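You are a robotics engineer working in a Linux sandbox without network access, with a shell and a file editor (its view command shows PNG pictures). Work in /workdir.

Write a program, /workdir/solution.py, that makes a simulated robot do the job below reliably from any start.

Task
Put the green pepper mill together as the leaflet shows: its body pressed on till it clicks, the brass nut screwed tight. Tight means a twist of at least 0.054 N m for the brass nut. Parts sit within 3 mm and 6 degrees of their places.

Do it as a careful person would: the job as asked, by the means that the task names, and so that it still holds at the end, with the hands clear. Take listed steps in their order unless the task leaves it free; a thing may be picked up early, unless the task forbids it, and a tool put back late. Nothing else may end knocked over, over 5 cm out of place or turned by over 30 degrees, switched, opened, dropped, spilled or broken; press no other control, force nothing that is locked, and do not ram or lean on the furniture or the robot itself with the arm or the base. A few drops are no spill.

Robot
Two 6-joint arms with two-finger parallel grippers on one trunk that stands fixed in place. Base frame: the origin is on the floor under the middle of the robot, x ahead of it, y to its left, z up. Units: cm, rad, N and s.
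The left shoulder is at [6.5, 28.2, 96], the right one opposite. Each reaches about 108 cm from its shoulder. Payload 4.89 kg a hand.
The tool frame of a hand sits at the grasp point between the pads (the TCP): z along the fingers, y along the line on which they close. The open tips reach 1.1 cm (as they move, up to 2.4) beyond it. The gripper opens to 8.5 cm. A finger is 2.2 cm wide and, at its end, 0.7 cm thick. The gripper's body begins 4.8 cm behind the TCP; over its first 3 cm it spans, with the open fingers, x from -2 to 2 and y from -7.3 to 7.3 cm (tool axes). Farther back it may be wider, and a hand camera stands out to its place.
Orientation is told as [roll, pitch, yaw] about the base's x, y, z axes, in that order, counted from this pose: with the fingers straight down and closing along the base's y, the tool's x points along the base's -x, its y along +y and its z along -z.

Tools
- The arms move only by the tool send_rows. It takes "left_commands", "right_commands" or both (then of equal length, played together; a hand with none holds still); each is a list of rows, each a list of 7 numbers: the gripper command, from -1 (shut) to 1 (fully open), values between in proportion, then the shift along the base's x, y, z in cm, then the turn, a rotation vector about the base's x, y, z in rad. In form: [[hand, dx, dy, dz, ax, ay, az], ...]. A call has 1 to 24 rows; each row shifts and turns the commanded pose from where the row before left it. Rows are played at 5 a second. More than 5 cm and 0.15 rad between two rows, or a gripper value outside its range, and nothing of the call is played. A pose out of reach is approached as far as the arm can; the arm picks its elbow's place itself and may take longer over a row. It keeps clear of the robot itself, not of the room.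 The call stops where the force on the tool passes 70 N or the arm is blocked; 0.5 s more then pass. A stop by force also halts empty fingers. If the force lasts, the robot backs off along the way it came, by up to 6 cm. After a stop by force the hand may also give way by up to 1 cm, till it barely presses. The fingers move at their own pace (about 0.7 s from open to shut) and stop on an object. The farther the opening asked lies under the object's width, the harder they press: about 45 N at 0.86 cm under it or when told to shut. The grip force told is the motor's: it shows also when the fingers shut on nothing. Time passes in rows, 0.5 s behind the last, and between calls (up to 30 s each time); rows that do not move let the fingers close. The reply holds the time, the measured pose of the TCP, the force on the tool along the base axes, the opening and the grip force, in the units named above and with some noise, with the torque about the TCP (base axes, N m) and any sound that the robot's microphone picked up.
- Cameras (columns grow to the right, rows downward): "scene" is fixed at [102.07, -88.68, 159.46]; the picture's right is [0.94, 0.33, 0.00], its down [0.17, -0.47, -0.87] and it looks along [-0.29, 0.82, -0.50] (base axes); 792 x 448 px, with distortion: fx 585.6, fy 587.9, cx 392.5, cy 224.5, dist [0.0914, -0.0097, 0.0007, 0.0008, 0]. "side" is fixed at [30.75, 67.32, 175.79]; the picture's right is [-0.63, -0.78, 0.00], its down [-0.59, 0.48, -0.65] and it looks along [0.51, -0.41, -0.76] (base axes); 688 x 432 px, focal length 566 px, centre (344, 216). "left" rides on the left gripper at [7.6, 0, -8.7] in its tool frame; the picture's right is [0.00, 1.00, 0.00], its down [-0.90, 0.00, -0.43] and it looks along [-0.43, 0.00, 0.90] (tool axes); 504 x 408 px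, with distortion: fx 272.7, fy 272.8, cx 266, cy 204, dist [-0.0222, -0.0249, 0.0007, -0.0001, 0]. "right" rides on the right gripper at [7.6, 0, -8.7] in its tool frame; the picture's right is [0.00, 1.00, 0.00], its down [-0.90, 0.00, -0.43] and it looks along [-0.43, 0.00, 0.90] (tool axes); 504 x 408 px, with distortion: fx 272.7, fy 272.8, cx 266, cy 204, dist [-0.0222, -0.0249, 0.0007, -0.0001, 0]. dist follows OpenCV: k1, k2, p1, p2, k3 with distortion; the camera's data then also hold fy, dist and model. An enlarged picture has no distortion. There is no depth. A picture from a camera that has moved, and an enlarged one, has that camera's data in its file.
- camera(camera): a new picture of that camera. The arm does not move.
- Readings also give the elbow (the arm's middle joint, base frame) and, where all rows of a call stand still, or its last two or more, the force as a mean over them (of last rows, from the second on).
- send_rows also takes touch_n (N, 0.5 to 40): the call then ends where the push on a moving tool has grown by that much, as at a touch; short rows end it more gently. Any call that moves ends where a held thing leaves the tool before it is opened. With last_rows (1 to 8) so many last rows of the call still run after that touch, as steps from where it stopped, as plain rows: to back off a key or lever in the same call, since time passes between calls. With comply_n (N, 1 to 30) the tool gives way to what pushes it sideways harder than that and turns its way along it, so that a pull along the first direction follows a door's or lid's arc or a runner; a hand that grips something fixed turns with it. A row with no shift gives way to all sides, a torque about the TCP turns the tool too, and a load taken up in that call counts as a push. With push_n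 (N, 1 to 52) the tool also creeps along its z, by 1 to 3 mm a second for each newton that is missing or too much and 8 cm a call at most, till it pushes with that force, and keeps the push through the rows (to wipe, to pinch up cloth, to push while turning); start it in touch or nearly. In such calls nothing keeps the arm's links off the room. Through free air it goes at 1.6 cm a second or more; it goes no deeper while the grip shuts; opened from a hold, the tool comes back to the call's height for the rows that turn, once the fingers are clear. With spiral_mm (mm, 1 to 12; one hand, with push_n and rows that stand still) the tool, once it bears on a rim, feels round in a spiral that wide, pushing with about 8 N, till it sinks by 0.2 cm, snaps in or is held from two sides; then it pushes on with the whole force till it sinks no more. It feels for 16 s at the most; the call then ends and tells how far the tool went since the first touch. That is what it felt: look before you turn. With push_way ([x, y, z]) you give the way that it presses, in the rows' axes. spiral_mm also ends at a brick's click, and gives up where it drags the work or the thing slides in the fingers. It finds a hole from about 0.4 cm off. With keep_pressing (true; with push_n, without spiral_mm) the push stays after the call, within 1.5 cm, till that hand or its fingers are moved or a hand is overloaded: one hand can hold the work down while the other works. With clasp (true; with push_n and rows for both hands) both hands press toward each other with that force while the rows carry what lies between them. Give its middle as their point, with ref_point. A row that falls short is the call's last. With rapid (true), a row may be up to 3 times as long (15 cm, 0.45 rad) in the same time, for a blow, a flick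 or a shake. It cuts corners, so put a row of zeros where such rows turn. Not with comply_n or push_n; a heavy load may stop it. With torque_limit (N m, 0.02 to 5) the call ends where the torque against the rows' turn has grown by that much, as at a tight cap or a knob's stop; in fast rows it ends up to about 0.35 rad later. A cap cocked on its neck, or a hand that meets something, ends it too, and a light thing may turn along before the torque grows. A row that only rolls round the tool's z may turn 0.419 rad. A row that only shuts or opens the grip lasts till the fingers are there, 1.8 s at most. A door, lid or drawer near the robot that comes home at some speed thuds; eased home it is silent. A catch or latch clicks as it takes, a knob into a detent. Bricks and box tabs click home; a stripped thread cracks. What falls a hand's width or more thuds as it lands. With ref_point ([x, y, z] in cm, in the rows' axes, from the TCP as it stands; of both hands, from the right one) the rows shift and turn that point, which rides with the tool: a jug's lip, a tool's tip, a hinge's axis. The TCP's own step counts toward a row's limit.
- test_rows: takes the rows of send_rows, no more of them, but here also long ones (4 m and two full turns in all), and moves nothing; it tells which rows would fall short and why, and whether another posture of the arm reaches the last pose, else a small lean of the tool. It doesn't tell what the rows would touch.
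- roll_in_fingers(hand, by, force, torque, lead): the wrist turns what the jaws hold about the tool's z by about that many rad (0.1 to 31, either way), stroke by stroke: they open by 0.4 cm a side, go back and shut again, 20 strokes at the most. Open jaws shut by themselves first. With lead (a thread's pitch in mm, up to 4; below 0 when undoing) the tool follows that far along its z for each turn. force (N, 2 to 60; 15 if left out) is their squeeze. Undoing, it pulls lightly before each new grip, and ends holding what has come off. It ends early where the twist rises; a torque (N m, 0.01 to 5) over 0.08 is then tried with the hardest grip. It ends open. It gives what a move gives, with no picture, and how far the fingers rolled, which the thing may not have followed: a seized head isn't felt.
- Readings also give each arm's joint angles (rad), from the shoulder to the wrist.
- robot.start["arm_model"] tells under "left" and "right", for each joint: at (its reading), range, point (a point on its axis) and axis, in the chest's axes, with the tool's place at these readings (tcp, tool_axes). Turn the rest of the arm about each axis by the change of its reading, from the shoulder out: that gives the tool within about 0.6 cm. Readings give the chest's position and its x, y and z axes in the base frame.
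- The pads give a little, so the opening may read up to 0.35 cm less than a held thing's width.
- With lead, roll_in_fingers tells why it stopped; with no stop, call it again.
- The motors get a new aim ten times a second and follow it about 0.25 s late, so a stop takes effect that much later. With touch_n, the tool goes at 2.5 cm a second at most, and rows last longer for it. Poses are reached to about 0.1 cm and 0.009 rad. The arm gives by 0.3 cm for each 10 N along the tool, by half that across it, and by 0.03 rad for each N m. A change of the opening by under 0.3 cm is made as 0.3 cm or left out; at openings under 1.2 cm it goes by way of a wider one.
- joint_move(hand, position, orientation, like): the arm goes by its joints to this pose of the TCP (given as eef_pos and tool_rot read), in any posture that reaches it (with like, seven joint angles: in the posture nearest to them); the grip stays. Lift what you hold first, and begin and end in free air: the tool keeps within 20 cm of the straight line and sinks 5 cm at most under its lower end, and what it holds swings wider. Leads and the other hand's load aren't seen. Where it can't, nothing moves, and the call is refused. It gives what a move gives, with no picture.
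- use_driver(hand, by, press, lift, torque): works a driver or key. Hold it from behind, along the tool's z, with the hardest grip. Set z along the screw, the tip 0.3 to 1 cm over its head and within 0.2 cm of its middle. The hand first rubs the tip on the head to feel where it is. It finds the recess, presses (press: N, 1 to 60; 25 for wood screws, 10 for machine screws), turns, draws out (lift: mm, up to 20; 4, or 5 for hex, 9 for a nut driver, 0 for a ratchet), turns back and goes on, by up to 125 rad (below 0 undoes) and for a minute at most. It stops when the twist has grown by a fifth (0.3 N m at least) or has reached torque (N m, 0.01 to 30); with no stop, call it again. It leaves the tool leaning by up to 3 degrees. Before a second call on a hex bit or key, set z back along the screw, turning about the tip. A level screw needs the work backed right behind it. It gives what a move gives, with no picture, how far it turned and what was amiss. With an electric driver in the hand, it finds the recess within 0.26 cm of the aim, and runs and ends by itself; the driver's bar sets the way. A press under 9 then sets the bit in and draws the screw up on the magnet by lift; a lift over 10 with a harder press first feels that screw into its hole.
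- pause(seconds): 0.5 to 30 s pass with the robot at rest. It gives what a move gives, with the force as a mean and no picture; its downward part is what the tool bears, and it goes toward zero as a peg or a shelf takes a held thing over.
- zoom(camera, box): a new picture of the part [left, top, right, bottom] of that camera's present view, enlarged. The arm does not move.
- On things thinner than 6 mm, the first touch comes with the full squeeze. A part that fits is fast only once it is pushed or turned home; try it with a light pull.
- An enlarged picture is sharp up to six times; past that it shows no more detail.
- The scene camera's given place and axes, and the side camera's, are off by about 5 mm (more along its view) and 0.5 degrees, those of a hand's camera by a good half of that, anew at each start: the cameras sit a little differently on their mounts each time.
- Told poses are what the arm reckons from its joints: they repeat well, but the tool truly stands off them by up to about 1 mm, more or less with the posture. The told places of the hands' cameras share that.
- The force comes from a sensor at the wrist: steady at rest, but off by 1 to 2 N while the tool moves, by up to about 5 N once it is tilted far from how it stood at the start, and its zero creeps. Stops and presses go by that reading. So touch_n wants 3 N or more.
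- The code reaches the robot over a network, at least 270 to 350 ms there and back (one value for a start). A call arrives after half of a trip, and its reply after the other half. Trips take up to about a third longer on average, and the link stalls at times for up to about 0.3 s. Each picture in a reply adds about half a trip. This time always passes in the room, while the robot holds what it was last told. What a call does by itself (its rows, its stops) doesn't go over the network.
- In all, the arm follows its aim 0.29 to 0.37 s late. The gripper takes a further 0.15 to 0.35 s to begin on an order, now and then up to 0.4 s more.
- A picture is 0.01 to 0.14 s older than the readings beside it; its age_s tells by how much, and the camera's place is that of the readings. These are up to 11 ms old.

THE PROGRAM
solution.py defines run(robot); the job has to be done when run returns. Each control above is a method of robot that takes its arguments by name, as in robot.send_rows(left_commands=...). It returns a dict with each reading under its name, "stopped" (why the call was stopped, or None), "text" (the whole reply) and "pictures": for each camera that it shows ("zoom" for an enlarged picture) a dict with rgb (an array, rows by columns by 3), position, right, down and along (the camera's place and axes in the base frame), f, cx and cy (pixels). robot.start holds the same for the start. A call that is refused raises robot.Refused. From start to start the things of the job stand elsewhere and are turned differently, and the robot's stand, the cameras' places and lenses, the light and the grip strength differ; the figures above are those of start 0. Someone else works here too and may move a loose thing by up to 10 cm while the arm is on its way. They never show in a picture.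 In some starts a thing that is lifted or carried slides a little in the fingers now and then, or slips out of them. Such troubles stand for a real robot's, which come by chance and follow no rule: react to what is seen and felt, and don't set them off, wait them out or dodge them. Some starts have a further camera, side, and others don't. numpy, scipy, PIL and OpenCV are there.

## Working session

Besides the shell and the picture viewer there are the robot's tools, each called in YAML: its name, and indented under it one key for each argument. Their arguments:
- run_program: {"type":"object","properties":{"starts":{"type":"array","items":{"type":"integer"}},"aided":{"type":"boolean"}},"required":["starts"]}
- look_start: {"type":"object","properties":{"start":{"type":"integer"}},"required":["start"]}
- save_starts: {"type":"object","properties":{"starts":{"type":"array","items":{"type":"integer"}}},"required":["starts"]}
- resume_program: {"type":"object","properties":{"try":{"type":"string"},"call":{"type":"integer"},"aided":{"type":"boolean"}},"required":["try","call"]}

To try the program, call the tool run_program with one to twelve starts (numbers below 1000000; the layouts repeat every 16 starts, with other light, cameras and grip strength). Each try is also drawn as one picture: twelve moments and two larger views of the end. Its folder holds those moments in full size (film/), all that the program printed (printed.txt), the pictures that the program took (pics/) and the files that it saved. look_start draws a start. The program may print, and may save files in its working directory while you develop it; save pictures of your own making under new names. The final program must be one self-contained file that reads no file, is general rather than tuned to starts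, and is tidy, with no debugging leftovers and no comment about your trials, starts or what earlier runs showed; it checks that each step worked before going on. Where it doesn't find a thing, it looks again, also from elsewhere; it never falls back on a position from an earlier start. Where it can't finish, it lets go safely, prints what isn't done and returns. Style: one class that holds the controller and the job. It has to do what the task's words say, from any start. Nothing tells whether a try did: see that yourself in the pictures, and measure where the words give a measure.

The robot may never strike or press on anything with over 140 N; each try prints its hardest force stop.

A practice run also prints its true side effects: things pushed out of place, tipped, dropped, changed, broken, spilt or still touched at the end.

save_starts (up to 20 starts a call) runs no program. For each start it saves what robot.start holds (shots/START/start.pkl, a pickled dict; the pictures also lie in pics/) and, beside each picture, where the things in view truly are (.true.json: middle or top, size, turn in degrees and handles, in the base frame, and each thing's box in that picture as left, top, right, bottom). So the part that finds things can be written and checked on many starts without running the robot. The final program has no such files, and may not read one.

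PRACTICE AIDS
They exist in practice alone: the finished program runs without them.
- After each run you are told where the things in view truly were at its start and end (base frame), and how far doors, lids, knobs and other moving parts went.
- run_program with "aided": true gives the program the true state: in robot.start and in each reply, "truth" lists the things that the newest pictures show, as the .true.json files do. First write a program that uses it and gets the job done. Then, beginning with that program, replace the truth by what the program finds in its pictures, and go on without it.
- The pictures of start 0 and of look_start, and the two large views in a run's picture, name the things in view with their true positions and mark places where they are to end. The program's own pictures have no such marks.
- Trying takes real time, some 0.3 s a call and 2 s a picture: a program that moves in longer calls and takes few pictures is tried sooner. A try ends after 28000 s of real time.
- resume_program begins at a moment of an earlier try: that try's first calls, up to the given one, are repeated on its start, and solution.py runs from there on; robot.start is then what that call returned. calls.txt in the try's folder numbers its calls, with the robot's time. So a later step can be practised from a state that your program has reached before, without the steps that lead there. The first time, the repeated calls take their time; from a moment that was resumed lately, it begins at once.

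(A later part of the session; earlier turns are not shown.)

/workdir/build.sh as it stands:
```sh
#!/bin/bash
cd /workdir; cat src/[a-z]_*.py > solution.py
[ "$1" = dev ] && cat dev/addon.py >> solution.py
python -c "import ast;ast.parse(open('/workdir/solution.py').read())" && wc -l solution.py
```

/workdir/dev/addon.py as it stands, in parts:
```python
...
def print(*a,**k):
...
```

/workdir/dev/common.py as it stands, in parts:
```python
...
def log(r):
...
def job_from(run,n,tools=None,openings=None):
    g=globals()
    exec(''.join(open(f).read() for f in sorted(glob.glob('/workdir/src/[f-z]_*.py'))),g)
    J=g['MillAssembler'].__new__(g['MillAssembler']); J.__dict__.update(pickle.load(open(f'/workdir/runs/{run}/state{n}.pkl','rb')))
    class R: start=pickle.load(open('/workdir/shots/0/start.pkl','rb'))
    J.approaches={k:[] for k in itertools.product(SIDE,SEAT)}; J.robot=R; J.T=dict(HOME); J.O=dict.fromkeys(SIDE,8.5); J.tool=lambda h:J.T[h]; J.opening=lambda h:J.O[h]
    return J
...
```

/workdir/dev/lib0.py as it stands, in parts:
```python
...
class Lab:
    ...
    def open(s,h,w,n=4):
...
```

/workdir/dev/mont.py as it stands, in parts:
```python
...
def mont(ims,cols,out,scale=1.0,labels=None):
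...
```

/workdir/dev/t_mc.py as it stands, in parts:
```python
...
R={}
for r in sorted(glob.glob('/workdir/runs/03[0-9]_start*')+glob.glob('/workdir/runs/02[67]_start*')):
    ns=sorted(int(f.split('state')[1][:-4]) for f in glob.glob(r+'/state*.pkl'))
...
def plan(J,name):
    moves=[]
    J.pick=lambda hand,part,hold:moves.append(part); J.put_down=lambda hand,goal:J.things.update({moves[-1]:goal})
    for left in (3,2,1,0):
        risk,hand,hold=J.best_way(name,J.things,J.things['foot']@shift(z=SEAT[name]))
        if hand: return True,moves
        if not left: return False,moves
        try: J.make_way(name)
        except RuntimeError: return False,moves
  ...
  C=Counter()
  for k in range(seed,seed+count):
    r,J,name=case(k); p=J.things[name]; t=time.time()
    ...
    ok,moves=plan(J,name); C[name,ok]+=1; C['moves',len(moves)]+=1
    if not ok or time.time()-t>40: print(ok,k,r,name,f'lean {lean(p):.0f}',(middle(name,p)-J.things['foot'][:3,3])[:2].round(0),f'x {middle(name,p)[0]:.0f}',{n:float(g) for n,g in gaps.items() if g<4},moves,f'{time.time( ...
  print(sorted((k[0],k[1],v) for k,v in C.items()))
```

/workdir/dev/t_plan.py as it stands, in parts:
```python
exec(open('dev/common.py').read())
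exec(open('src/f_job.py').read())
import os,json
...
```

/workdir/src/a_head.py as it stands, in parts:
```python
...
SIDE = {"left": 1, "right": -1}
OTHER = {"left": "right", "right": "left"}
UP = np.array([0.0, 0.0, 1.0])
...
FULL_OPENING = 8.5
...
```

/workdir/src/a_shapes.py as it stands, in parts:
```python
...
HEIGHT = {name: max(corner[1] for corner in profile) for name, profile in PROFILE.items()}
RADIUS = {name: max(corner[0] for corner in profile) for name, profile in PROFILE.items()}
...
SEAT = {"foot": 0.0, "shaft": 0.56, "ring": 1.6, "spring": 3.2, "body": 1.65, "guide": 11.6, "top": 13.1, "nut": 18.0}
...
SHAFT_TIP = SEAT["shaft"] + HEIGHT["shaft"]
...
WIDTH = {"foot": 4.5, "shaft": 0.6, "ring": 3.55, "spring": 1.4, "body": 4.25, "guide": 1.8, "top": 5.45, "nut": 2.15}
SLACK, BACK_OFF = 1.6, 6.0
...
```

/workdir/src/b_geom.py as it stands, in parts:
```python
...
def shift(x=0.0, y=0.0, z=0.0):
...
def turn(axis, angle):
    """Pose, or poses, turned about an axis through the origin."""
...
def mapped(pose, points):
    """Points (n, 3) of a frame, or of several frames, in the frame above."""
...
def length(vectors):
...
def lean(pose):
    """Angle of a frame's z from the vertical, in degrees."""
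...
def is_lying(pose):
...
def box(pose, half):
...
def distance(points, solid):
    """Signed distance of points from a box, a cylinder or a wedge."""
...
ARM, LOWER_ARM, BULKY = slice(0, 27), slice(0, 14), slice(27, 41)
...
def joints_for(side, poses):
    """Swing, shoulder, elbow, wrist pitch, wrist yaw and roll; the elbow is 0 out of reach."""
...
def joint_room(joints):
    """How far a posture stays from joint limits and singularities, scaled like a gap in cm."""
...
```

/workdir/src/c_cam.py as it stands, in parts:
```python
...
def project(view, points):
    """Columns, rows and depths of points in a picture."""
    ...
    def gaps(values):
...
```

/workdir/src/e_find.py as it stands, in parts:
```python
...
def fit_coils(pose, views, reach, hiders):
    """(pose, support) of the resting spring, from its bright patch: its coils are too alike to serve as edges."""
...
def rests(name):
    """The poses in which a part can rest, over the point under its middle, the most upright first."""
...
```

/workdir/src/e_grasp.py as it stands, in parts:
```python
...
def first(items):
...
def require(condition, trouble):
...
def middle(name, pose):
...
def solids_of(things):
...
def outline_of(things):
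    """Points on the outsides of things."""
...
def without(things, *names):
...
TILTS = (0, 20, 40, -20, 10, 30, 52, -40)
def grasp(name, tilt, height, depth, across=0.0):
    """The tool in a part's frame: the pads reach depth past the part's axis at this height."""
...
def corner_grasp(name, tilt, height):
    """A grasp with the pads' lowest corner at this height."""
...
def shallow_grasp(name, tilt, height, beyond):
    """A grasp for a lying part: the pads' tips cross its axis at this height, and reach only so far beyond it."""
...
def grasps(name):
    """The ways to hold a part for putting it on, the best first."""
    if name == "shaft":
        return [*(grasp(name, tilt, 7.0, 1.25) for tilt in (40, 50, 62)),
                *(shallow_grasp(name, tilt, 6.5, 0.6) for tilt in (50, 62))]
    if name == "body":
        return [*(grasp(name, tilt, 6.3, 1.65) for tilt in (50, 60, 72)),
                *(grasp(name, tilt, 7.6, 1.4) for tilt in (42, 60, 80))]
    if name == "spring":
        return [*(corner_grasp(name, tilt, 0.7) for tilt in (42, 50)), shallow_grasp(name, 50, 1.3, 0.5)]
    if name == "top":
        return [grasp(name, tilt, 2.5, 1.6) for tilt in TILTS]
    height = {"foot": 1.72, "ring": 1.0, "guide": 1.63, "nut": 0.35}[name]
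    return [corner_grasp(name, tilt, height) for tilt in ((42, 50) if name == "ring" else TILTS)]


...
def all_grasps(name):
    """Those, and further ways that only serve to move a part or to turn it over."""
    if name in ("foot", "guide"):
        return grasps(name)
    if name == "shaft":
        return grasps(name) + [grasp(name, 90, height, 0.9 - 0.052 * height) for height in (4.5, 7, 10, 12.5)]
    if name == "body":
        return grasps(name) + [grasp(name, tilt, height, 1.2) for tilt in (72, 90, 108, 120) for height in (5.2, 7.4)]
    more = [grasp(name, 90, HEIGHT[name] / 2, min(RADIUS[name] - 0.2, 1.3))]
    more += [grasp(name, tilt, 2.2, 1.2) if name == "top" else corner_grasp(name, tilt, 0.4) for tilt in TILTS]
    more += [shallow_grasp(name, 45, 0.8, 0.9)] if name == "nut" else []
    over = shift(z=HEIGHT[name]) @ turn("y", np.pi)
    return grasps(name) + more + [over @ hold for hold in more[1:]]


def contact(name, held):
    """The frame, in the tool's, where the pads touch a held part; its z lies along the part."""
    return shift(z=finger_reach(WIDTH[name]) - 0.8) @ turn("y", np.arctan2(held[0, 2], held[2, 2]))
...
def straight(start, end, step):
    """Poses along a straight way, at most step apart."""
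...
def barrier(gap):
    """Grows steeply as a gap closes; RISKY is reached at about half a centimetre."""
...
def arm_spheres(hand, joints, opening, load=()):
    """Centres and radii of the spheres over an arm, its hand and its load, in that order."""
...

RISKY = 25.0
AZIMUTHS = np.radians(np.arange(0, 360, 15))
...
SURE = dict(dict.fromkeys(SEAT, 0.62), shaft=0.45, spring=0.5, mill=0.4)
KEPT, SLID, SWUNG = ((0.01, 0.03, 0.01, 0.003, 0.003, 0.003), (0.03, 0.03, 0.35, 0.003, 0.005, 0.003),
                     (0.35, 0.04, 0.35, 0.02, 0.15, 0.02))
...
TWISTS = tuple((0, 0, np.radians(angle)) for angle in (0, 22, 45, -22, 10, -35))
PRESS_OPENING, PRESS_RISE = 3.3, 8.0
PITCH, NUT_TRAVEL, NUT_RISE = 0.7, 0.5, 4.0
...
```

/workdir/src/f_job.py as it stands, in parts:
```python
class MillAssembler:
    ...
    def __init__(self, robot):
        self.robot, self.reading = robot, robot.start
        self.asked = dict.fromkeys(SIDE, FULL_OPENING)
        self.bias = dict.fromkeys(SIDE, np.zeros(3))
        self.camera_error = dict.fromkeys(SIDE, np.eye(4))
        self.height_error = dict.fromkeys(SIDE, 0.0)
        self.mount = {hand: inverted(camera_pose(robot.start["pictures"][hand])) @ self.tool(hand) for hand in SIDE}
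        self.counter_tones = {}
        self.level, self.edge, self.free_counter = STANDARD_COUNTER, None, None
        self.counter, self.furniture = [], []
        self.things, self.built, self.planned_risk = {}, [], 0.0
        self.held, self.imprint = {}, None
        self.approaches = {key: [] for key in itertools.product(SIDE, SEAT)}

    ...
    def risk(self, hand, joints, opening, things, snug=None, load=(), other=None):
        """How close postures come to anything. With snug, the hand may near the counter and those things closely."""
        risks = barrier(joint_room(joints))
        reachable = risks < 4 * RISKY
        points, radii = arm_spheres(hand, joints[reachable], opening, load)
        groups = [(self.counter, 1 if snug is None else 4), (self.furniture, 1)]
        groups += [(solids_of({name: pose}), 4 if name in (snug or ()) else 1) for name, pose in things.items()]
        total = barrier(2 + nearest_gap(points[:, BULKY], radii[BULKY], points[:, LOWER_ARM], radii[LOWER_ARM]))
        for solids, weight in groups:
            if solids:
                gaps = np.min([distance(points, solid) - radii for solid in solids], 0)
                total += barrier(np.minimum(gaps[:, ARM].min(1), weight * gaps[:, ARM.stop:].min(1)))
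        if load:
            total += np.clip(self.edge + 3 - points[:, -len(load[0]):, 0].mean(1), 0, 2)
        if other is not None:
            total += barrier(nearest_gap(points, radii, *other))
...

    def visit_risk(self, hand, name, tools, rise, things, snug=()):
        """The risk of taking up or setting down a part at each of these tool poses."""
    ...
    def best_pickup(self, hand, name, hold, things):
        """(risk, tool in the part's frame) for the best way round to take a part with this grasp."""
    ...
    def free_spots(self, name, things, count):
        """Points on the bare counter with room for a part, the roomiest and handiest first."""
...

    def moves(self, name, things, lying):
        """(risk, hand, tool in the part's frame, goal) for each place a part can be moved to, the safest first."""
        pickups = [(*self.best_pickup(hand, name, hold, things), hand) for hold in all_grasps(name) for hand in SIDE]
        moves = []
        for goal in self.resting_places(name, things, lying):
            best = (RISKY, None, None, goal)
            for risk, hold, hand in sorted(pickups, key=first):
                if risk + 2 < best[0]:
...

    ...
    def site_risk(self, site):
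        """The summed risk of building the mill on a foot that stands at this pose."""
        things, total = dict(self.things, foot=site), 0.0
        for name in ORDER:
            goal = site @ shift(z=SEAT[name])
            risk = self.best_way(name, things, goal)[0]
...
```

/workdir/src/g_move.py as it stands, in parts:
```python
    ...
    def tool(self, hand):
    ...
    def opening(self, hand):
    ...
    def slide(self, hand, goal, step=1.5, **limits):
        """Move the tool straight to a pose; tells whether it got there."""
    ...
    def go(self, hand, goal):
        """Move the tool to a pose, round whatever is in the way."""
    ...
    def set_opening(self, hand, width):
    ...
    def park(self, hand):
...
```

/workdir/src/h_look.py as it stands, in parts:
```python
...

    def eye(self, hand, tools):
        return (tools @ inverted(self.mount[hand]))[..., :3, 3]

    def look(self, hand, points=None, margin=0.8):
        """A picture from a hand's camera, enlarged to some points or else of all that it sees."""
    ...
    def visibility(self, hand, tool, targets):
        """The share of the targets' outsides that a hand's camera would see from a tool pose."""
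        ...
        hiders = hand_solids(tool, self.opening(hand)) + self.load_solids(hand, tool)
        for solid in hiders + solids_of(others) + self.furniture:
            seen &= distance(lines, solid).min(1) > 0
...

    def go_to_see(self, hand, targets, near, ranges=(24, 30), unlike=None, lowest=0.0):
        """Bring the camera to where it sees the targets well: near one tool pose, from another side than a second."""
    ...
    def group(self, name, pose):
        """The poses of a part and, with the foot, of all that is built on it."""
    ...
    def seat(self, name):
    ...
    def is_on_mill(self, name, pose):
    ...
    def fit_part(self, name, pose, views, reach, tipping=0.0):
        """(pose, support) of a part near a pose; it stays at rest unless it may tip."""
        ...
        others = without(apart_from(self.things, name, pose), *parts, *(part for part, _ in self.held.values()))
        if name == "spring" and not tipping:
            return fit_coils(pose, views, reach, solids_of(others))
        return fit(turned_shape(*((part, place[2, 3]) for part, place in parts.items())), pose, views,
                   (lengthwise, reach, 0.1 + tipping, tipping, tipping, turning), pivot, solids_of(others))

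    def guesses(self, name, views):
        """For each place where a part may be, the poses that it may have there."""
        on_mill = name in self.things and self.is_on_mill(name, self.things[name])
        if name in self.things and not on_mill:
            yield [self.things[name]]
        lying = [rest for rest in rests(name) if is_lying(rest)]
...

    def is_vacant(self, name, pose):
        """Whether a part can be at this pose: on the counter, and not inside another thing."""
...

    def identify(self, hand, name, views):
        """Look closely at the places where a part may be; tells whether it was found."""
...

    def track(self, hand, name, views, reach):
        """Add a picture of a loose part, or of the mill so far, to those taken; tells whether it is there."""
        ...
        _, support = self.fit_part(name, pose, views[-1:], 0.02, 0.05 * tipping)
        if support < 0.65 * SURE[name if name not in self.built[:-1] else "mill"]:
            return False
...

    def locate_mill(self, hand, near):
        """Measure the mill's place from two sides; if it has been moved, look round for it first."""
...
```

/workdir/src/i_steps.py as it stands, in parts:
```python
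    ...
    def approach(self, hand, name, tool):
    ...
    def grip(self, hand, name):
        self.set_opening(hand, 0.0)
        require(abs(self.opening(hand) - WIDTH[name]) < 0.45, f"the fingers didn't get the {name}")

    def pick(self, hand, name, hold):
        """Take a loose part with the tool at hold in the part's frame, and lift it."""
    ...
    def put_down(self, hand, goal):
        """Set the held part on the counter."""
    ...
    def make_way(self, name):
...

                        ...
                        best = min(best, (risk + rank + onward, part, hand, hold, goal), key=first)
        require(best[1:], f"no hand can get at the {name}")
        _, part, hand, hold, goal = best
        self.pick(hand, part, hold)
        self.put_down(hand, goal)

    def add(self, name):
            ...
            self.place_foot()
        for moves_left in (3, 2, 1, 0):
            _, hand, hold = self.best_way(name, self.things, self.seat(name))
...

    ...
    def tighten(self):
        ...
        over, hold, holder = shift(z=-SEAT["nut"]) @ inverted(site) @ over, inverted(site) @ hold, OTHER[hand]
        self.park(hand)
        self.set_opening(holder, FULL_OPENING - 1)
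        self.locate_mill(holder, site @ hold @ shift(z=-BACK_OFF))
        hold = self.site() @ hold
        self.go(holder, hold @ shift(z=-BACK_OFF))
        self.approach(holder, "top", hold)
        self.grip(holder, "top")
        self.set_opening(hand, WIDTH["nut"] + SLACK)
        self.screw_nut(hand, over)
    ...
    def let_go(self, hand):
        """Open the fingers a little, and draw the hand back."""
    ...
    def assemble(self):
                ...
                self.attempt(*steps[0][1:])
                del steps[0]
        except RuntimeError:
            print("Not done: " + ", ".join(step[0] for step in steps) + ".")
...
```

View /workdir/pics/a.png

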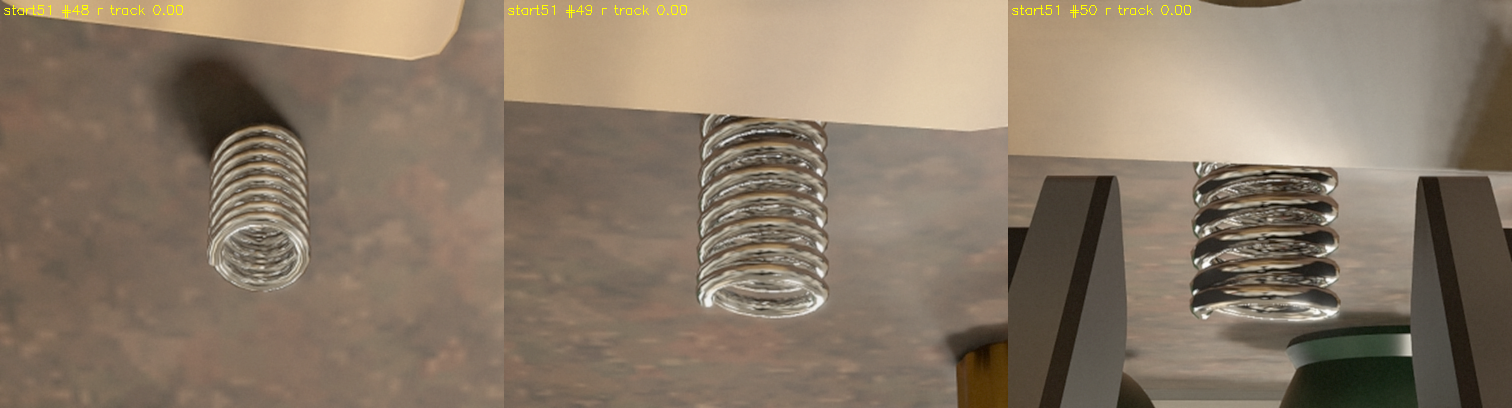

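```bash
cd /workdir && python - <<'E'
import sys; sys.path.insert(0,'dev'); from sub import sub
sub('src/h_look.py',("""        if name == "spring" and not tipping:
            return fit_coils(pose, views, reach, solids_of(others))
""","""        hiders = solids_of(others) + self.under_counter()
        if name == "spring" and not tipping:
            return fit_coils(pose, views, reach, hiders)
"""),("turning), pivot, solids_of(others))","turning), pivot, hiders)"),
("for solid in hiders + solids_of(others) + self.furniture:","for solid in hiders + solids_of(others) + self.furniture + self.under_counter():"),
("""    def eye(self, hand, tools):""","""    def under_counter(self):
        return [box(shift(self.edge + 40), (40, 200, self.level - 0.5))]

    def eye(self, hand, tools):"""),
("if support < 0.65 * SURE[name if name","if support < 0.55 * SURE[name if name"))
sub('src/i_steps.py',("""        require(abs(self.opening(hand) - WIDTH[name]) < 0.45, f"the fingers didn't get the {name}")
""","""        excess = self.opening(hand) - WIDTH[name]
        require(-0.45 < excess < (0.9 if name == "body" else 0.45), f"the fingers didn't get the {name}")
"""))
E
cat > /tmp/a.py <<'E'
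exec(open('/workdir/dev/common.py').read())
def state(r,i):
    L=log(r); ns=sorted(int(f.split('state')[1][:-4]) for f in glob.glob(f'runs/{r}/state*.pkl')); J=job_from(r,max(n for n in ns if n<=L[i]['n'])); J.things=dict(L[i]['things']); J.built=L[i]['built']; return J,L
def why(J,name,top=3):
    rows=[]
    for k,hold in enumerate(all_grasps(name)):
        for hand in SIDE:
            r,h=J.best_pickup(hand,name,hold,J.things); rows.append((r,k,hand,h))
    for r,k,hand,h in sorted(rows,key=first)[:top]:
        t=J.things[name]@h; poses=np.array([t,t@shift(z=-3),t@shift(z=-6),shift(z=4)@t]); j=joints_for(SIDE[hand],poses); p,rad=arm_spheres(hand,j,WIDTH[name]+SLACK)
        g={n:round(min((distance(p,s)-rad).min() for s in S),2) for n,S in [('counter',J.counter),('furn',J.furniture)]+[(n,solids_of({n:q})) for n,q in without(J.things,name).items()]}
        print(f'{r:.1f}',k,hand,f'tilt {180-lean(h):.0f} world {180-lean(t):.0f} room {joint_room(j).min():.1f}',{n:float(v) for n,v in g.items() if v<1.2})
if __name__=='__main__':
  J,L=state('035_start100',-1); print({n:middle(n,p).round(1).tolist() for n,p in J.things.items() if n!='rack'},J.things['spring'][:3,2],J.edge); why(J,'spring')
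  J,L=state('035_start110',70); print({n:middle(n,p).round(1).tolist() for n,p in J.things.items() if n!='rack'},J.things['body'][:3,2],J.edge); why(J,'body',6)
  for lying in (0,1): print([(round(m[0],1),m[1],middle('body',m[3])[:2].round(0).tolist()) for m in J.moves('body',J.things,lying)[:4]])
E
cp /tmp/a.py dev/t_why.py; python /tmp/a.py
```

```text
{'shaft': [74.2, -3.0, 99.7], 'body': [84.7, 15.1, 93.0], 'top': [72.1, -12.1, 92.4], 'foot': [74.2, -3.0, 91.5], 'guide': [70.9, 17.3, 91.6], 'ring': [74.2, -3.0, 92.7], 'nut': [73.1, 4.2, 91.3], 'spring': [78.9, -0.5, 91.3]} [0. 0. 1.] 67.5
239.2 8 left tilt 10 world 10 room 2.3 {'counter': 0.49, 'shaft': 0.37, 'foot': 0.6}
10001.6 7 left tilt 20 world 20 room 4.4 {'counter': 0.49, 'shaft': -5.46}
10001.9 4 left tilt 0 world 0 room 3.9 {'counter': 0.48, 'shaft': -1.17}
{'shaft': [72.6, -4.0, 99.6], 'body': [85.2, 16.5, 92.7], 'top': [76.3, 16.9, 92.3], 'foot': [72.6, -4.0, 91.3], 'guide': [74.7, 2.0, 91.4], 'ring': [72.6, -4.0, 92.5], 'nut': [78.9, 10.5, 90.9], 'spring': [72.6, -4.0, 94.4]} [ 0.12  0.99 -0.03] 67.5
28.7 12 left tilt 120 world 29 room 1.4 {'furn': 0.5}
351.6 8 left tilt 90 world 1 room 4.6 {'furn': 0.35}
10000.5 5 left tilt 80 world 11 room 5.1 {'furn': -4.68}
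10000.5 7 left tilt 72 world 19 room 4.4 {'furn': -5.47}
10000.6 9 left tilt 90 world 1 room 4.9 {'furn': -1.49}
10000.6 4 left tilt 60 world 31 room 3.4 {'counter': 1.18, 'furn': -6.5}
[]
[]
```

```bash
cd /workdir && grep "identify spring" runs/035_start100/dbg.txt | sed 's/  */ /g' | cut -c1-100; cat > /tmp/a.py <<'E'
__name__='x'; exec(open('/workdir/dev/t_why.py').read())
J,L=state('035_start100',-1); J.held={}; idx=[i for i,v in enumerate(L) if v['tag']=='overview' and i>50]
sets=[idx[k:k+5] for k in range(0,len(idx),5)]
del J.things['spring']
ims=[]
for s in sets[:3]:
    V=[L[i] for i in s]; x,y=79.2,-.6
    poses=[shift(x,y,J.level)@p for p in [rests('spring')[0]]+[turn('z',w)@rests('spring')[1] for w in AZIMUTHS[7:18:2]]]
    close=[i for i in range(s[-1]+1,len(L)) if L[i]['tag']=='identify'][:7]; c=[i for i in close if abs(project(L[i],np.array([x,y,91]))[0]-252)<60 and abs(project(L[i],np.array([x,y,91]))[1]-204)<60 and L[i]['f']>900][-1]
    print(s,c,np.array([J.fit_part('spring',p,V,.6)[1] for p in poses]),np.array([J.fit_part('spring',p,[L[c]],.6)[1] for p in poses]))
    ims.append(L[c]['rgb'])
mont(ims,3,'/workdir/pics/a.png',.8,['']*3)
E
python /tmp/a.py
```

```text
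[33|51] identify spring True #19+1 [0.89 0.88 0.25] err[0.31 0. 0.11] lean 0/0
[155|312] identify spring True #61+1 [0.53 0.53 0.21] err[-0.67 0.25 0.61] lean 0/90
[173|349] identify spring True #72+1 [0.45 0.45] err[-0.53 0.22 0.61] lean 0/90
[192|388] identify spring True #83+1 [0.58 0.57] err[-0.36 0.25 0.61] lean 0/90
[210|421] identify spring True #94+2 [0.53 0.51 0.33] err[ 0.24 -0.18 0.1 ] lean 90/90
[51, 52, 53, 54, 55] 61 [0.2  0.15 0.14 0.16 0.17 0.18 0.15] [0.52 0.36 0.36 0.61 0.59 0.59 0.33]
[62, 63, 64, 65, 66] 72 [0.11 0.14 0.13 0.19 0.19 0.18 0.12] [0.45 0.34 0.34 0.6  0.61 0.6  0.31]
[73, 74, 75, 76, 77] 83 [0.17 0.14 0.14 0.24 0.25 0.26 0.13] [0.58 0.34 0.34 0.53 0.53 0.53 0.33]
```

View /workdir/pics/a.png

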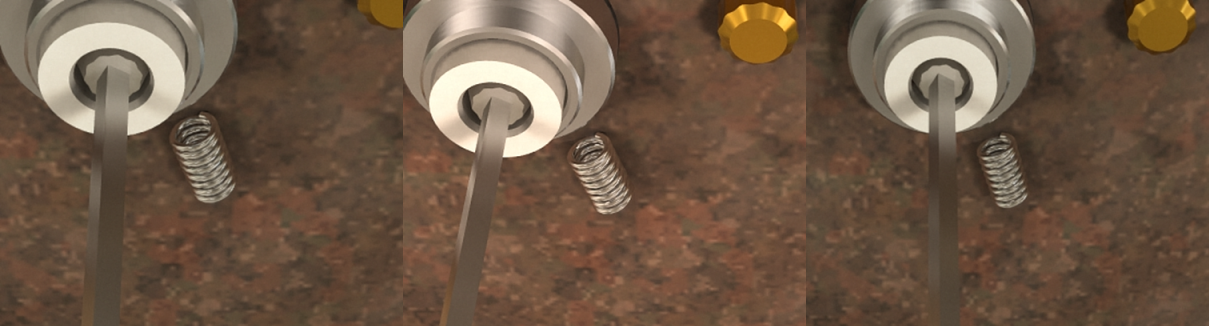

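```bash
cd /workdir && python - <<'E'
import sys,re; sys.path.insert(0,'dev'); from sub import sub
s=open('src/h_look.py').read()
a=s.index('    def identify(self'); b=s.index('    def track(self')
s=s[:a]+'''    def sure(self, name):
        """The support that leaves no doubt about a part, or about the mill so far."""
        return SURE[name if name not in self.built[:-1] else "mill"]

    def examine(self, hand, name, poses, views):
        """Add a close picture of a place, from a new side; gives (support, pose) of the guess that fits best there."""
        target, best = self.group(name, poses[0]), (0.0, poses[0])
        reach = 1.4 if "body" in target else 0.6
        if views or self.visibility(hand, self.tool(hand), target) < 0.9:
            self.go_to_see(hand, target, self.tool(hand), (38, 44), views[0]["tool"] if views else None,
                           lowest=self.level + SHAFT_TIP + 5)
        views.append(self.look(hand, outline_of(target), margin=1 + 2 * reach))
        for count, pose in enumerate(poses):
            for share in (1, 0.5):
                pose, support = self.fit_part(name, pose, views, share * reach, 0.15 * self.is_on_mill(name, pose))
            if self.is_vacant(name, pose):
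                best = max(best, (support + 0.05 * (lean(pose) < 10), pose), key=first)
            if count and best[0] > self.sure(name) and name != "shaft" and len(views) == 1:
                break
        return best

    def identify(self, hand, name, views):
        """Look closely at the places where a part may be; tells whether it was found."""
        best, sure = (0.0, None), self.sure(name)
        for poses in self.guesses(name, views):
            close = []
            support, pose = self.examine(hand, name, poses, close)
            if name in LOOK_ALIKE and support > 0.75 * sure and (is_lying(pose) or support < 0.72):
                support, pose = self.examine(hand, name, poses, close)
            best = max(best, (support, pose), key=first)
            if support > sure:
                break
        if best[0] > 0.75 * sure:
            self.things.update(self.group(name, best[1]))
        return best[0] > 0.75 * sure

'''+s[b:]
open('src/h_look.py','w').write(s)
sub('src/h_look.py',("""                if name == "spring":
                    fits = [self.fit_part(name, pose, views, 0.6) for pose in poses]
                    poses = [fits[np.argmax(np.nan_to_num([support for _, support in fits]))][0]]
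""",""),
("""        if name in self.things and not on_mill:
""","""        if name in self.things and not on_mill and not (name in LOOK_ALIKE and is_lying(self.things[name])):
"""),
('0.55 * SURE[name if name not in self.built[:-1] else "mill"]','0.55 * self.sure(name)'))
sub('src/h_look.py',("""        if name in self.things and not on_mill and not (name in LOOK_ALIKE and is_lying(self.things[name])):
""","""        if name in self.things and not on_mill:
"""))
sub('src/e_grasp.py',("KEPT, SLID, SWUNG =","LOOK_ALIKE = (\"ring\", \"spring\", \"nut\")\nKEPT, SLID, SWUNG ="),
("""    if name in ("foot", "guide"):
        return grasps(name)
    if name == "shaft":
        return grasps(name) + [grasp(name, 90, height, 0.9 - 0.052 * height) for height in (4.5, 7, 10, 12.5)]
    if name == "body":
        return grasps(name) + [grasp(name, tilt, height, 1.2) for tilt in (72, 90, 108, 120) for height in (5.2, 7.4)]
    more = [grasp(name, 90, HEIGHT[name] / 2, min(RADIUS[name] - 0.2, 1.3))]
    more += [grasp(name, tilt, 2.2, 1.2) if name == "top" else corner_grasp(name, tilt, 0.4) for tilt in TILTS]
    more += [shallow_grasp(name, 45, 0.8, 0.9)] if name == "nut" else []
    over = shift(z=HEIGHT[name]) @ turn("y", np.pi)
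    return grasps(name) + more + [over @ hold for hold in more[1:]]
""","""    if name in ("foot", "guide"):
        return grasps(name)
    if name == "shaft":
        more = [grasp(name, 90, height, 0.9 - 0.052 * height) for height in (4.5, 7, 10, 12.5)]
        inverse = [grasp(name, 90, 10.5, 0.5), *(shallow_grasp(name, 55, height, 0.45) for height in (7.5, 11))]
    elif name == "body":
        more = [grasp(name, tilt, height, 1.2) for tilt in (72, 90, 108, 120) for height in (5.2, 7.4)]
        inverse = [grasp(name, tilt, 5.4, 1.3) for tilt in (45, 65, 90)]
    else:
        inverse = [grasp(name, 90, HEIGHT[name] / 2, min(RADIUS[name] - 0.2, 1.3))]
        inverse += [grasp(name, tilt, 2.2, 1.2) if name == "top" else corner_grasp(name, tilt, 0.4) for tilt in TILTS]
        inverse += [shallow_grasp(name, tilt, HEIGHT[name] / 2, RADIUS[name] - 0.2) for tilt in (40, 62)]
        more = inverse
    return grasps(name) + more + [shift(z=HEIGHT[name]) @ turn("y", np.pi) @ hold for hold in inverse]
"""))
sub('src/f_job.py',("weight * gaps[:, ARM.stop:].min(1)))","weight * self.daring * gaps[:, ARM.stop:].min(1)))"),
("self.things, self.built, self.planned_risk = {}, [], 0.0","self.things, self.built, self.planned_risk, self.daring = {}, [], 0.0, 1.0"))
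sub('src/f_job.py',("""                total += barrier(np.minimum(gaps[:, ARM].min(1), weight * self.daring * gaps[:, ARM.stop:].min(1)))
""","""                gaps[:, ARM.stop:] *= max(weight, self.daring)
                total += barrier(gaps.min(1))
"""))
sub('src/i_steps.py',("""        require(best[1:], f"no hand can get at the {name}")
        _, part, hand, hold, goal = best
        self.pick(hand, part, hold)
        self.put_down(hand, goal)
""","""        if best[1:]:
            _, part, hand, hold, goal = best
            self.pick(hand, part, hold)
            self.put_down(hand, goal)
        else:
            require(self.daring < MOST_DARING, f"no hand can get at the {name}")
            self.daring = MOST_DARING
"""),
("""so that it can be brought to its seat.\"\"\"""","""so that it can be brought to its seat.

        Where there is no such move, narrower gaps round the hand are allowed from then on, until the step is done.
        \"\"\""""),
("for moves_left in (3, 2, 1, 0):","for moves_left in (4, 3, 2, 1, 0):"),
("""                del steps[0]
""","""                steps, self.daring = steps[1:], 1.0
"""))
sub('src/e_grasp.py',("RISKY = 25.0","RISKY, MOST_DARING = 25.0, 3.0"))
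sub('dev/common.py',("J.robot=R;","J.daring=1.0; J.robot=R;"))
sub('dev/t_mc.py',("(3,2,1,0)","(4,3,2,1,0)"),("03[0-9]_start*')+glob.glob('/workdir/runs/02[67]_start*')","03[0-9]_start*')+glob.glob('/workdir/runs/02[67]_start*')"))
E
cat > /tmp/a.py <<'E'
__name__='x'; exec(open('/workdir/dev/t_why.py').read())
sys.argv=['',0,0,'drop']; exec(open('/workdir/dev/t_mc.py').read())
J,L=state('035_start100',-1); J.things['spring']=shift(79.3,-.6,J.level)@turn('z',np.radians(197))@rests('spring')[1]; why(J,'spring'); t=time.time(); print(plan(J,'spring'),J.daring,time.time()-t)
J,L=state('035_start110',70); why(J,'body'); t=time.time(); print(plan(J,'body'),J.daring,time.time()-t)
E
python /tmp/a.py
```

```text
10002.0 14 right tilt 90 world 30 room 3.5 {'counter': -0.75}
10002.0 3 left tilt 90 world 30 room 3.6 {'counter': -0.75}
10002.0 14 left tilt 90 world 30 room 3.8 {'counter': -0.75}
(False, []) 3.0 18.335428476333618
28.7 12 left tilt 120 world 29 room 1.4 {'furn': 0.5}
351.6 8 left tilt 90 world 1 room 4.6 {'furn': 0.35}
10000.5 5 left tilt 80 world 11 room 5.1 {'furn': -4.68}
(True, ['body']) 3.0 7.856194972991943
```

```bash
cd /workdir && python - <<'E'
import sys,re; sys.path.insert(0,'dev'); from sub import sub
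sub('src/e_grasp.py',("""        inverse = [grasp(name, 90, HEIGHT[name] / 2, min(RADIUS[name] - 0.2, 1.3))]
""","""        inverse = [grasp(name, tilt, HEIGHT[name] / 2, min(RADIUS[name] - spare, 1.3))
                   for tilt, spare in ((90, 0.2), (79, 0.38), (101, 0.38))]
"""))
E
python /tmp/a.py | head -4; (python dev/t_mc.py 0 40 drop spring nut ring > /tmp/m1.txt &  python dev/t_mc.py 100 24 drop shaft body top > /tmp/m2.txt; wait); cut -c1-150 /tmp/m1.txt /tmp/m2.txt
```

```text
10001.8 5 left tilt 101 world 19 room 3.2 {'counter': -0.28}
10002.0 16 right tilt 90 world 30 room 3.5 {'counter': -0.75}
10002.0 3 left tilt 90 world 30 room 3.6 {'counter': -0.75}
(False, []) 3.0 17.661365032196045
False 3 035_start110 spring lean 0 [ 8. -1.] x 80 {'rack': 0.6} [] 14s
False 4 035_start109 ring lean 180 [12. -5.] x 80 {'rack': 1.3} [] 43s
False 13 032_start4 ring lean 90 [4. 5.] x 78 {'foot': 1.7, 'nut': 3.3} [] 18s
False 17 035_start109 ring lean 90 [10.  4.] x 79 {'rack': 0.5, 'top': 3.6} [] 18s
False 21 035_start101 ring lean 180 [-3.  4.] x 68 {'body': 2.6, 'foot': 0.6, 'spring': 3.8} [] 19s
False 22 035_start110 nut lean 180 [12.  7.] x 85 {'rack': 2.0} [] 24s
False 24 035_start103 spring lean 90 [-1. -5.] x 76 {'foot': 0.9} [] 19s
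[('moves', 0, 26), ('moves', 1, 6), ('moves', 2, 8), ('nut', False, 1), ('nut', True, 12), ('ring', False, 4), ('ring', True, 10), ('spring', False, 2
False 103 031_start42 shaft lean 93 [10.  4.] x 74 {'rack': 1.2, 'body': 3.4, 'nut': 0.3} [] 10s
False 111 035_start104 shaft lean 93 [7. 6.] x 79 {'body': 1.6, 'foot': 3.2} [] 11s
False 121 035_start101 body lean 91 [-4. 12.] x 67 {'leaf': 1.6} [] 15s
False 122 035_start111 top lean 178 [7. 2.] x 85 {'foot': 2.1} [] 8s
[('body', False, 1), ('body', True, 3), ('moves', 0, 14), ('moves', 1, 10), ('shaft', False, 2), ('shaft', True, 4), ('top', False, 1), ('top', True, 
```

```bash
cd /workdir && python - <<'E'
import sys,re; sys.path.insert(0,'dev'); from sub import sub
sub('src/f_job.py',('''        """The summed risk of building the mill on a foot that stands at this pose."""
        things, total = dict(self.things, foot=site), 0.0
        for name in ORDER:
''','''        """The summed risk of finishing the mill with its foot at this pose."""
        things, total = {**self.things, **self.group("foot", site)}, 0.0
        for name in (name for name in ORDER if name not in self.built):
'''),
("""    def moves(self, name, things, lying):
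        \"\"\"(risk, hand, tool in the part's frame, goal) for each place a part can be moved to, the safest first.\"\"\"
        pickups = [(*self.best_pickup(hand, name, hold, things), hand) for hold in all_grasps(name) for hand in SIDE]
        moves = []
""","""    def pickups(self, name, things):
        \"\"\"(risk, tool in the part's frame, hand) for every way to take a part up, the safest first.\"\"\"
        return sorted(((*self.best_pickup(hand, name, hold, things), hand) for hold in all_grasps(name) for hand in SIDE),
                      key=first)

    def moves(self, name, things, lying):
        \"\"\"(risk, hand, tool in the part's frame, goal) for each place a part can be moved to, the safest first.\"\"\"
        pickups, moves = self.pickups(name, things), []
"""),("in sorted(pickups, key=first):","in pickups:"))
s=open('src/f_job.py').read()
s+='''
    def best_shift(self, name, handle):
        """(risk, hand, tool over the site, new site) for sliding the mill by its handle to where it frees a part."""
        best, loose = (np.inf, None, None, None), without(self.things, *self.built)
        holds = np.concatenate([shift(z=SEAT[handle]) @ turn("z", AZIMUTHS) @ hold for hold in grasps(handle)])
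        for site in (shift(*spot) for spot in self.free_spots("foot", loose, 24)):
            way = straight(self.site(), site, 2.0)
            gap = min(distance(way[1:, :3, 3] + UP, solid).min() for solid in solids_of(loose)) - RADIUS["foot"]
            if gap < 0.3 or self.pickups(name, {**loose, **self.group("foot", site)})[0][0] > RISKY / 2:
                continue
            onward = self.site_risk(site) + 0.3 * len(way)
            for hand in SIDE:
                risks = np.max([self.visit_risk(hand, handle, stop @ holds, 0.5, {**loose, **self.group("foot", stop)},
                                                self.built) for stop in way], 0)
                if risks.min() < RISKY:
                    best = min(best, (risks.min() + onward, hand, holds[risks.argmin()], site), key=first)
        return best
'''
open('src/f_job.py','w').write(s)
sub('src/i_steps.py',("""        else:
            require(self.daring < MOST_DARING, f"no hand can get at the {name}")
            self.daring = MOST_DARING
""","""        elif self.daring < MOST_DARING:
            self.daring = MOST_DARING
        else:
            self.shift_mill(name)

    def shift_mill(self, name):
        \"\"\"Slide the mill, as far as it is built, out of the way of a part.\"\"\"
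        handle = "body" if "body" in self.built else "foot"
        _, hand, hold, site = self.best_shift(name, handle)
        require(hand, f"no hand can get at the {name}")
        self.seize(hand, handle, hold)
        before = self.site()
        self.slide(hand, shift(z=0.3) @ before @ hold, 0.2)
        self.slide(hand, shift(z=0.3) @ site @ hold, 0.5, touch_n=8)
        self.slide(hand, shift(z=-0.5) @ self.tool(hand), 0.1, touch_n=4)
        travel = (self.tool(hand) - before @ hold)[:2, 3]
        self.things.update(self.group("foot", shift(*travel) @ self.things["foot"]))
        self.let_go(hand)
        self.locate_mill(hand, self.tool(hand))

    def seize(self, hand, name, hold):
        \"\"\"Grip a part of the mill, with the tool at hold over its site.\"\"\"
        self.park(OTHER[hand])
        self.set_opening(hand, min(WIDTH[name] + 2, FULL_OPENING))
        self.locate_mill(hand, self.site() @ hold @ shift(z=-BACK_OFF))
        self.go(hand, self.site() @ hold @ shift(z=-BACK_OFF))
        self.approach(hand, name, self.site() @ hold)
        self.grip(hand, name)
"""),
("""Where there is no such move, narrower gaps round the hand are allowed from then on, until the step is done.""",
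 """Where there is no such move, narrower gaps round the hand are allowed for this step; then the mill gives way."""),
("for moves_left in (4, 3, 2, 1, 0):","for moves_left in (5, 4, 3, 2, 1, 0):"),
("""        self.park(hand)
        self.set_opening(holder, FULL_OPENING - 1)
        self.locate_mill(holder, site @ hold @ shift(z=-BACK_OFF))
        hold = self.site() @ hold
        self.go(holder, hold @ shift(z=-BACK_OFF))
        self.approach(holder, "top", hold)
        self.grip(holder, "top")
""","""        self.seize(holder, "top", hold)
"""),
("self.set_opening(hand, min(WIDTH[name] + 2, FULL_OPENING))","self.set_opening(hand, WIDTH[name] + SLACK + 0.45 * (name == \"top\"))"))
sub('dev/t_mc.py',("(4,3,2,1,0)","(5,4,3,2,1,0)"),("    for left in","""    def sm(name):
        r,hand,hold,site=J.best_shift(name,'body' if 'body' in J.built else 'foot'); require(hand,'no'); moves.append(f'mill {length((site-J.site())[:3,3]):.0f}cm {r:.0f}'); J.things.update(J.group('foot',site))
    J.shift_mill=sm
    for left in"""),("if not ok or time.time()-t>40:","if not ok or time.time()-t>60 or 'mill' in str(moves):"))
sub('dev/t_mc.py',("for k in range(seed,seed+count):","for k in range(seed,seed+count) if count>0 else eval(os.environ['K']):"))
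E
python /tmp/a.py | sed -n 4p;  (K=[3,4,13,17,21,22,24] python dev/t_mc.py 0 -1 drop spring nut ring > /tmp/m1.txt &  K=[103,111,121,122] python dev/t_mc.py 100 -1 drop shaft body top > /tmp/m2.txt; wait); cut -c1-170 /tmp/m1.txt /tmp/m2.txt | grep -v '^\[('
```

```text
(False, []) 3.0 19.2514808177948
True 3 035_start110 spring lean 0 [ 8. 11.] x 80 {'rack': 0.6} ['mill 12cm 17'] 20s
False 4 035_start109 ring lean 180 [11. -4.] x 80 {'rack': 1.3} ['mill 1cm 18', 'mill 0cm 18', 'mill 0cm 18', 'mill 0cm 18'] 121s
True 13 032_start4 ring lean 90 [5. 6.] x 78 {'foot': 1.7, 'nut': 3.3} ['mill 1cm 17', 'ring'] 22s
False 17 035_start109 ring lean 90 [10.  4.] x 79 {'rack': 0.5, 'top': 3.6} [] 18s
True 21 035_start101 ring lean 180 [5. 9.] x 68 {'body': 2.6, 'foot': 0.6, 'spring': 3.8} ['mill 9cm 18', 'ring', 'ring'] 39s
False 22 035_start110 nut lean 180 [10.  9.] x 85 {'rack': 2.0} ['mill 3cm 9', 'mill 0cm 8', 'mill 0cm 8', 'mill 0cm 8'] 89s
True 24 035_start103 spring lean 90 [ 6. -8.] x 76 {'foot': 0.9} ['mill 7cm 14'] 23s
False 103 031_start42 shaft lean 93 [10.  4.] x 74 {'rack': 1.2, 'body': 3.4, 'nut': 0.3} [] 11s
False 111 035_start104 shaft lean 93 [7. 6.] x 79 {'body': 1.6, 'foot': 3.2} [] 13s
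False 121 035_start101 body lean 91 [-4. 12.] x 67 {'leaf': 1.6} [] 18s
False 122 035_start111 top lean 178 [11. -0.] x 85 {'foot': 2.1} ['mill 4cm 10', 'mill 0cm 10', 'mill 0cm 10', 'mill 0cm 10'] 52s
```

```bash
cd /workdir && cat > /tmp/a.py <<'E'
__name__='x'; exec(open('/workdir/dev/t_why.py').read())
J,L=state('035_start100',-1); J.things['spring']=shift(79.3,-.6,J.level)@turn('z',np.radians(197))@rests('spring')[1]; J.daring=3
loose=without(J.things,*J.built)
for spot in J.free_spots('foot',loose,24):
    site=shift(*spot); way=straight(J.site(),site,2.); gap=min(distance(way[1:,:3,3]+UP,s).min() for s in solids_of(loose))-3.1
    print(spot[:2],round(gap,1),round(J.pickups('spring',{**loose,**J.group('foot',site)})[0][0],1),end='; ')
print(); del J.things['shaft'];why(J,'spring')
E
python /tmp/a.py
```

```text
[73.5 -4. ] 2.3 10000.4; [73.  10.5] -3.5 1.8; [87.    4.75] -3.1 1.6; [79.5  6. ] -1.1 1.9; [78.   -6.75] 0.8 197.4; [88.   -4.25] -1.3 1.6; [89.75  0.5 ] -2.5 1.6; [83.   -5.75] -0.5 2.1; [90.75 -8.5 ] -0.4 1.6; [91.25  7.5 ] -3.1 1.6; [ 92.  -13.5] -0.8 1.6; [93.  -3.5] -1.5 1.6; 
1.9 16 right tilt 90 world 0 room 4.1 {'counter': 0.28}
2.0 16 left tilt 90 world 0 room 3.6 {'counter': 0.28}
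2.0 3 left tilt 90 world 0 room 3.6 {'counter': 0.28}
```

```bash
cd /workdir && python - <<'E'
import sys,re; sys.path.insert(0,'dev'); from sub import sub
sub('src/f_job.py',("for sliding the mill by its handle to","for carrying the mill by its handle to"),
("""            way = straight(self.site(), site, 2.0)
            gap = min(distance(way[1:, :3, 3] + UP, solid).min() for solid in solids_of(loose)) - RADIUS["foot"]
            if gap < 0.3 or self.pickups(name, {**loose, **self.group("foot", site)})[0][0] > RISKY / 2:
                continue
            onward = self.site_risk(site) + 0.3 * len(way)
""","""            way = shift(z=MILL_LIFT) @ straight(self.site(), site, 2.0)
            gap = min(distance(mapped(way, outline_of({"foot": np.eye(4)})), solid).min() for solid in solids_of(loose))
            if gap < 0.6 or len(way) < 4 or self.pickups(name, {**loose, **self.group("foot", site)})[0][0] > RISKY / 2:
                continue
            onward = self.site_risk(site) + 0.3 * len(way)
"""),("self.built) for stop in way], 0)","self.built) for stop in (self.site(), *way, site)], 0)"))
sub('src/e_grasp.py',("PRESS_OPENING, PRESS_RISE = 3.3, 8.0","PRESS_OPENING, PRESS_RISE, MILL_LIFT = 3.3, 8.0, 3.4"))
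sub('src/i_steps.py',("Slide the mill, as far","Carry the mill, as far"),("""        before = self.site()
        self.slide(hand, shift(z=0.3) @ before @ hold, 0.2)
        self.slide(hand, shift(z=0.3) @ site @ hold, 0.5, touch_n=8)
        self.slide(hand, shift(z=-0.5) @ self.tool(hand), 0.1, touch_n=4)
        travel = (self.tool(hand) - before @ hold)[:2, 3]
        self.things.update(self.group("foot", shift(*travel) @ self.things["foot"]))
""","""        start = self.site() @ hold
        if self.slide(hand, shift(z=MILL_LIFT) @ start, 0.4):
            self.slide(hand, shift(z=MILL_LIFT) @ site @ hold, 0.5, touch_n=6)
        travel = shift(*(self.tool(hand) - start)[:2, 3])
        self.slide(hand, shift(z=0.6) @ travel @ start, 0.4, touch_n=4)
        self.slide(hand, shift(z=-0.5) @ travel @ start, 0.12, touch_n=4)
        self.things.update(self.group("foot", travel @ self.things["foot"]))
"""))
E
cat > /tmp/a.py <<'E'
__name__='x'; exec(open('/workdir/dev/t_why.py').read())
sys.argv=['',0,0,'drop']; exec(open('/workdir/dev/t_mc.py').read())
J,L=state('035_start100',-1); J.things['spring']=shift(79.3,-.6,J.level)@turn('z',np.radians(197))@rests('spring')[1]; t=time.time(); print(plan(J,'spring'),J.daring,time.time()-t)
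E
python /tmp/a.py; grep -n "slipped\|^\[1[23][0-9]|" runs/035_start100/dbg.txt | cut -c1-80 | head; ls runs/035_start100/state*; sed -n 128,140p runs/035_start100/calls.txt | tr '\n' ';'
```

```text
(True, ['mill 14cm 17']) 3.0 31.53191900253296
49:[120|246] == add spring
50:[120|246] pick spring right tilt 42 world 42 [83.81  7.37 93.38]
58:Trouble: the spring slipped out of the fingers.
runs/035_start100/state120.pkl
runs/035_start100/state211.pkl
runs/035_start100/state33.pkl
runs/035_start100/state58.pkl
runs/035_start100/state89.pkl
128 262.4 s send_rows;129 266.0 s send_rows;130 266.4 s zoom;131 267.9 s send_rows;132 269.7 s send_rows;133 271.4 s send_rows;134 275.9 s send_rows;135 277.7 s pause;136 279.3 s send_rows;137 281.8 s send_rows;138 286.1 s send_rows;139 289.3 s send_rows;140 289.7 s zoom;
```

```bash
cd /workdir && python dev/opt.py "dict(more=2)" 035_start100 120
```

```text
1977 solution.py
```

resume_program:
  try: "035_start100"
  call: 138
  aided: true

```text
start 100: the program ran to its end; ended at 661 s after 160 calls; force stops 0; side effects: none; picture: runs/036_start100/film.png
truly, at the start (base frame, cm): mill foot middle [82.7, 0.9, 91.3], turned 141.0 degrees; mill shaft middle [82.0, -15.8, 99.7], turned -126.0 degrees; grinding ring middle [80.2, -7.2, 90.9], turned 165.0 degrees; mill spring middle [83.5, 8.2, 91.2], turned -85.0 degrees; shaft guide middle [70.9, 17.3, 91.3], turned 174.0 degrees; green mill top middle [72.0, -12.0, 92.2], turned -112.0 degrees; green mill body middle [84.6, 15.1, 92.7], turned -169.0 degrees; brass nut middle [73.1, 4.2, 90.8], turned -156.0 degrees; shaft rack middle [82.0, -15.8, 90.9], turned -126.0 degrees; dish cloth middle [81.7, -33.2, 90.1], its own corners [[69.6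, -20.8, 90.3], [69.1, -44.4, 90.1], [93.0, -45.1, 90.1], [93.5, -21.4, 90.1]], 100% lying open; leaflet middle [83.0, 44.0, 103.3], turned -90.0 degrees
truly, at the end (base frame, cm): mill foot middle [73.0, 10.7, 91.3], turned 18.0 degrees; mill shaft middle [73.0, 10.7, 99.6], turned -120.0 degrees; grinding ring middle [73.0, 10.6, 92.5], turned 91.0 degrees; mill spring middle [73.1, 10.6, 94.4], turned 6.0 degrees; shaft guide middle [70.9, 17.3, 91.3], turned 174.0 degrees; green mill top middle [78.5, -7.5, 92.2], turned -114.0 degrees; green mill body middle [73.0, 10.7, 97.3], turned 163.0 degrees; brass nut middle [73.1, 4.2, 90.8], turned -156.0 degrees; shaft rack middle [81.9, -15.8, 90.9], turned -126.0 degrees; leaflet middle [83.0, 44.0, 103.3], turned -90.0 degrees
truly, parts that move: salt mill head turns from 0 (shut) to 360 (open) degrees: 0 at the start, 0 to 0 on the way, 0 at the end; salt mill nut turns from 0 (shut) to 180 (open) degrees: 0 at the start, 0 to 0 on the way, 0 at the end
Trouble: the spring isn't where it was.
Trouble: the hand met something on its way to the spring.
```

```bash
cd /workdir && grep -E "identify spring|pick|Trouble|spring|stopped|seated" runs/036_start100/dbg.txt | sed 's/  */ /g; s/\[ /[/g' | cut -c1-110; python dev/show.py 036_start100 raw $(grep -B3 "met something" runs/036_start100/dbg.txt | grep -o "#[0-9]*" | tr -d '#')
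```

```text
[120|286] == add spring
[120|286] pick spring right tilt 42 world 42 [83.81 7.37 93.38]
 track spring #0 [0. 0.] err[4.51 8.9 0.61] lean 0/90
Trouble: the spring isn't where it was.
[146|333] identify spring True #11+3 [0.53 0.53 0.53] err[-0.03 0.25 0.1 ] lean 90/90
[166|412] pick spring left tilt 50 world 40 [77.91 -0.9 92.9 ]
 track spring #18 [0.6 0.61] err[0.17 0.25 0.1 ] lean 90/90
 track spring #19 [0.58 0.57] err[0.24 0.15 0.1 ] lean 90/90
Trouble: the hand met something on its way to the spring.
[199|473] identify spring True #31+2 [0.58 0.58 0.56] err[0.31 0.01 0.1 ] lean 90/90
[199|473] pick spring right tilt 90 world 0 [79.61 -0.69 92.78]
 track spring #33 [0.58 0.58] err[0.07 0.34 0.1 ] lean 90/90
 track spring #34 [0.58 0.6 ] err[0.07 0.3 0.1 ] lean 90/90
 track spring #35 [0.58 0.58] err[0.08 0.29 0.1 ] lean 90/90
 track spring #36 [0.62 0.63] err[0.1 0.15 0.1 ] lean 90/90
[220|518] pick spring right tilt 50 world 40 [72.07 -14.15 92.9 ]
 track spring #37 [0.6 0.61] err[-0.09 0.2 0.1 ] lean 90/90
 track spring #38 [0.59 0.6 ] err[0.03 0.15 0.1 ] lean 90/90
 track spring #39 [0.58 0.62] err[-0.08 0.21 0.1 ] lean 90/90
 [245|577] seated spring True #42 [0.62] err[-0.16 0.19 0.07] lean 0/180
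[245|577] pick body left tilt 80 world 19 [82.61 14.5 93.72]
 [280|660] seated body True #52 [0.66] err[0.1 -0.04 0.17] lean 0/0
```

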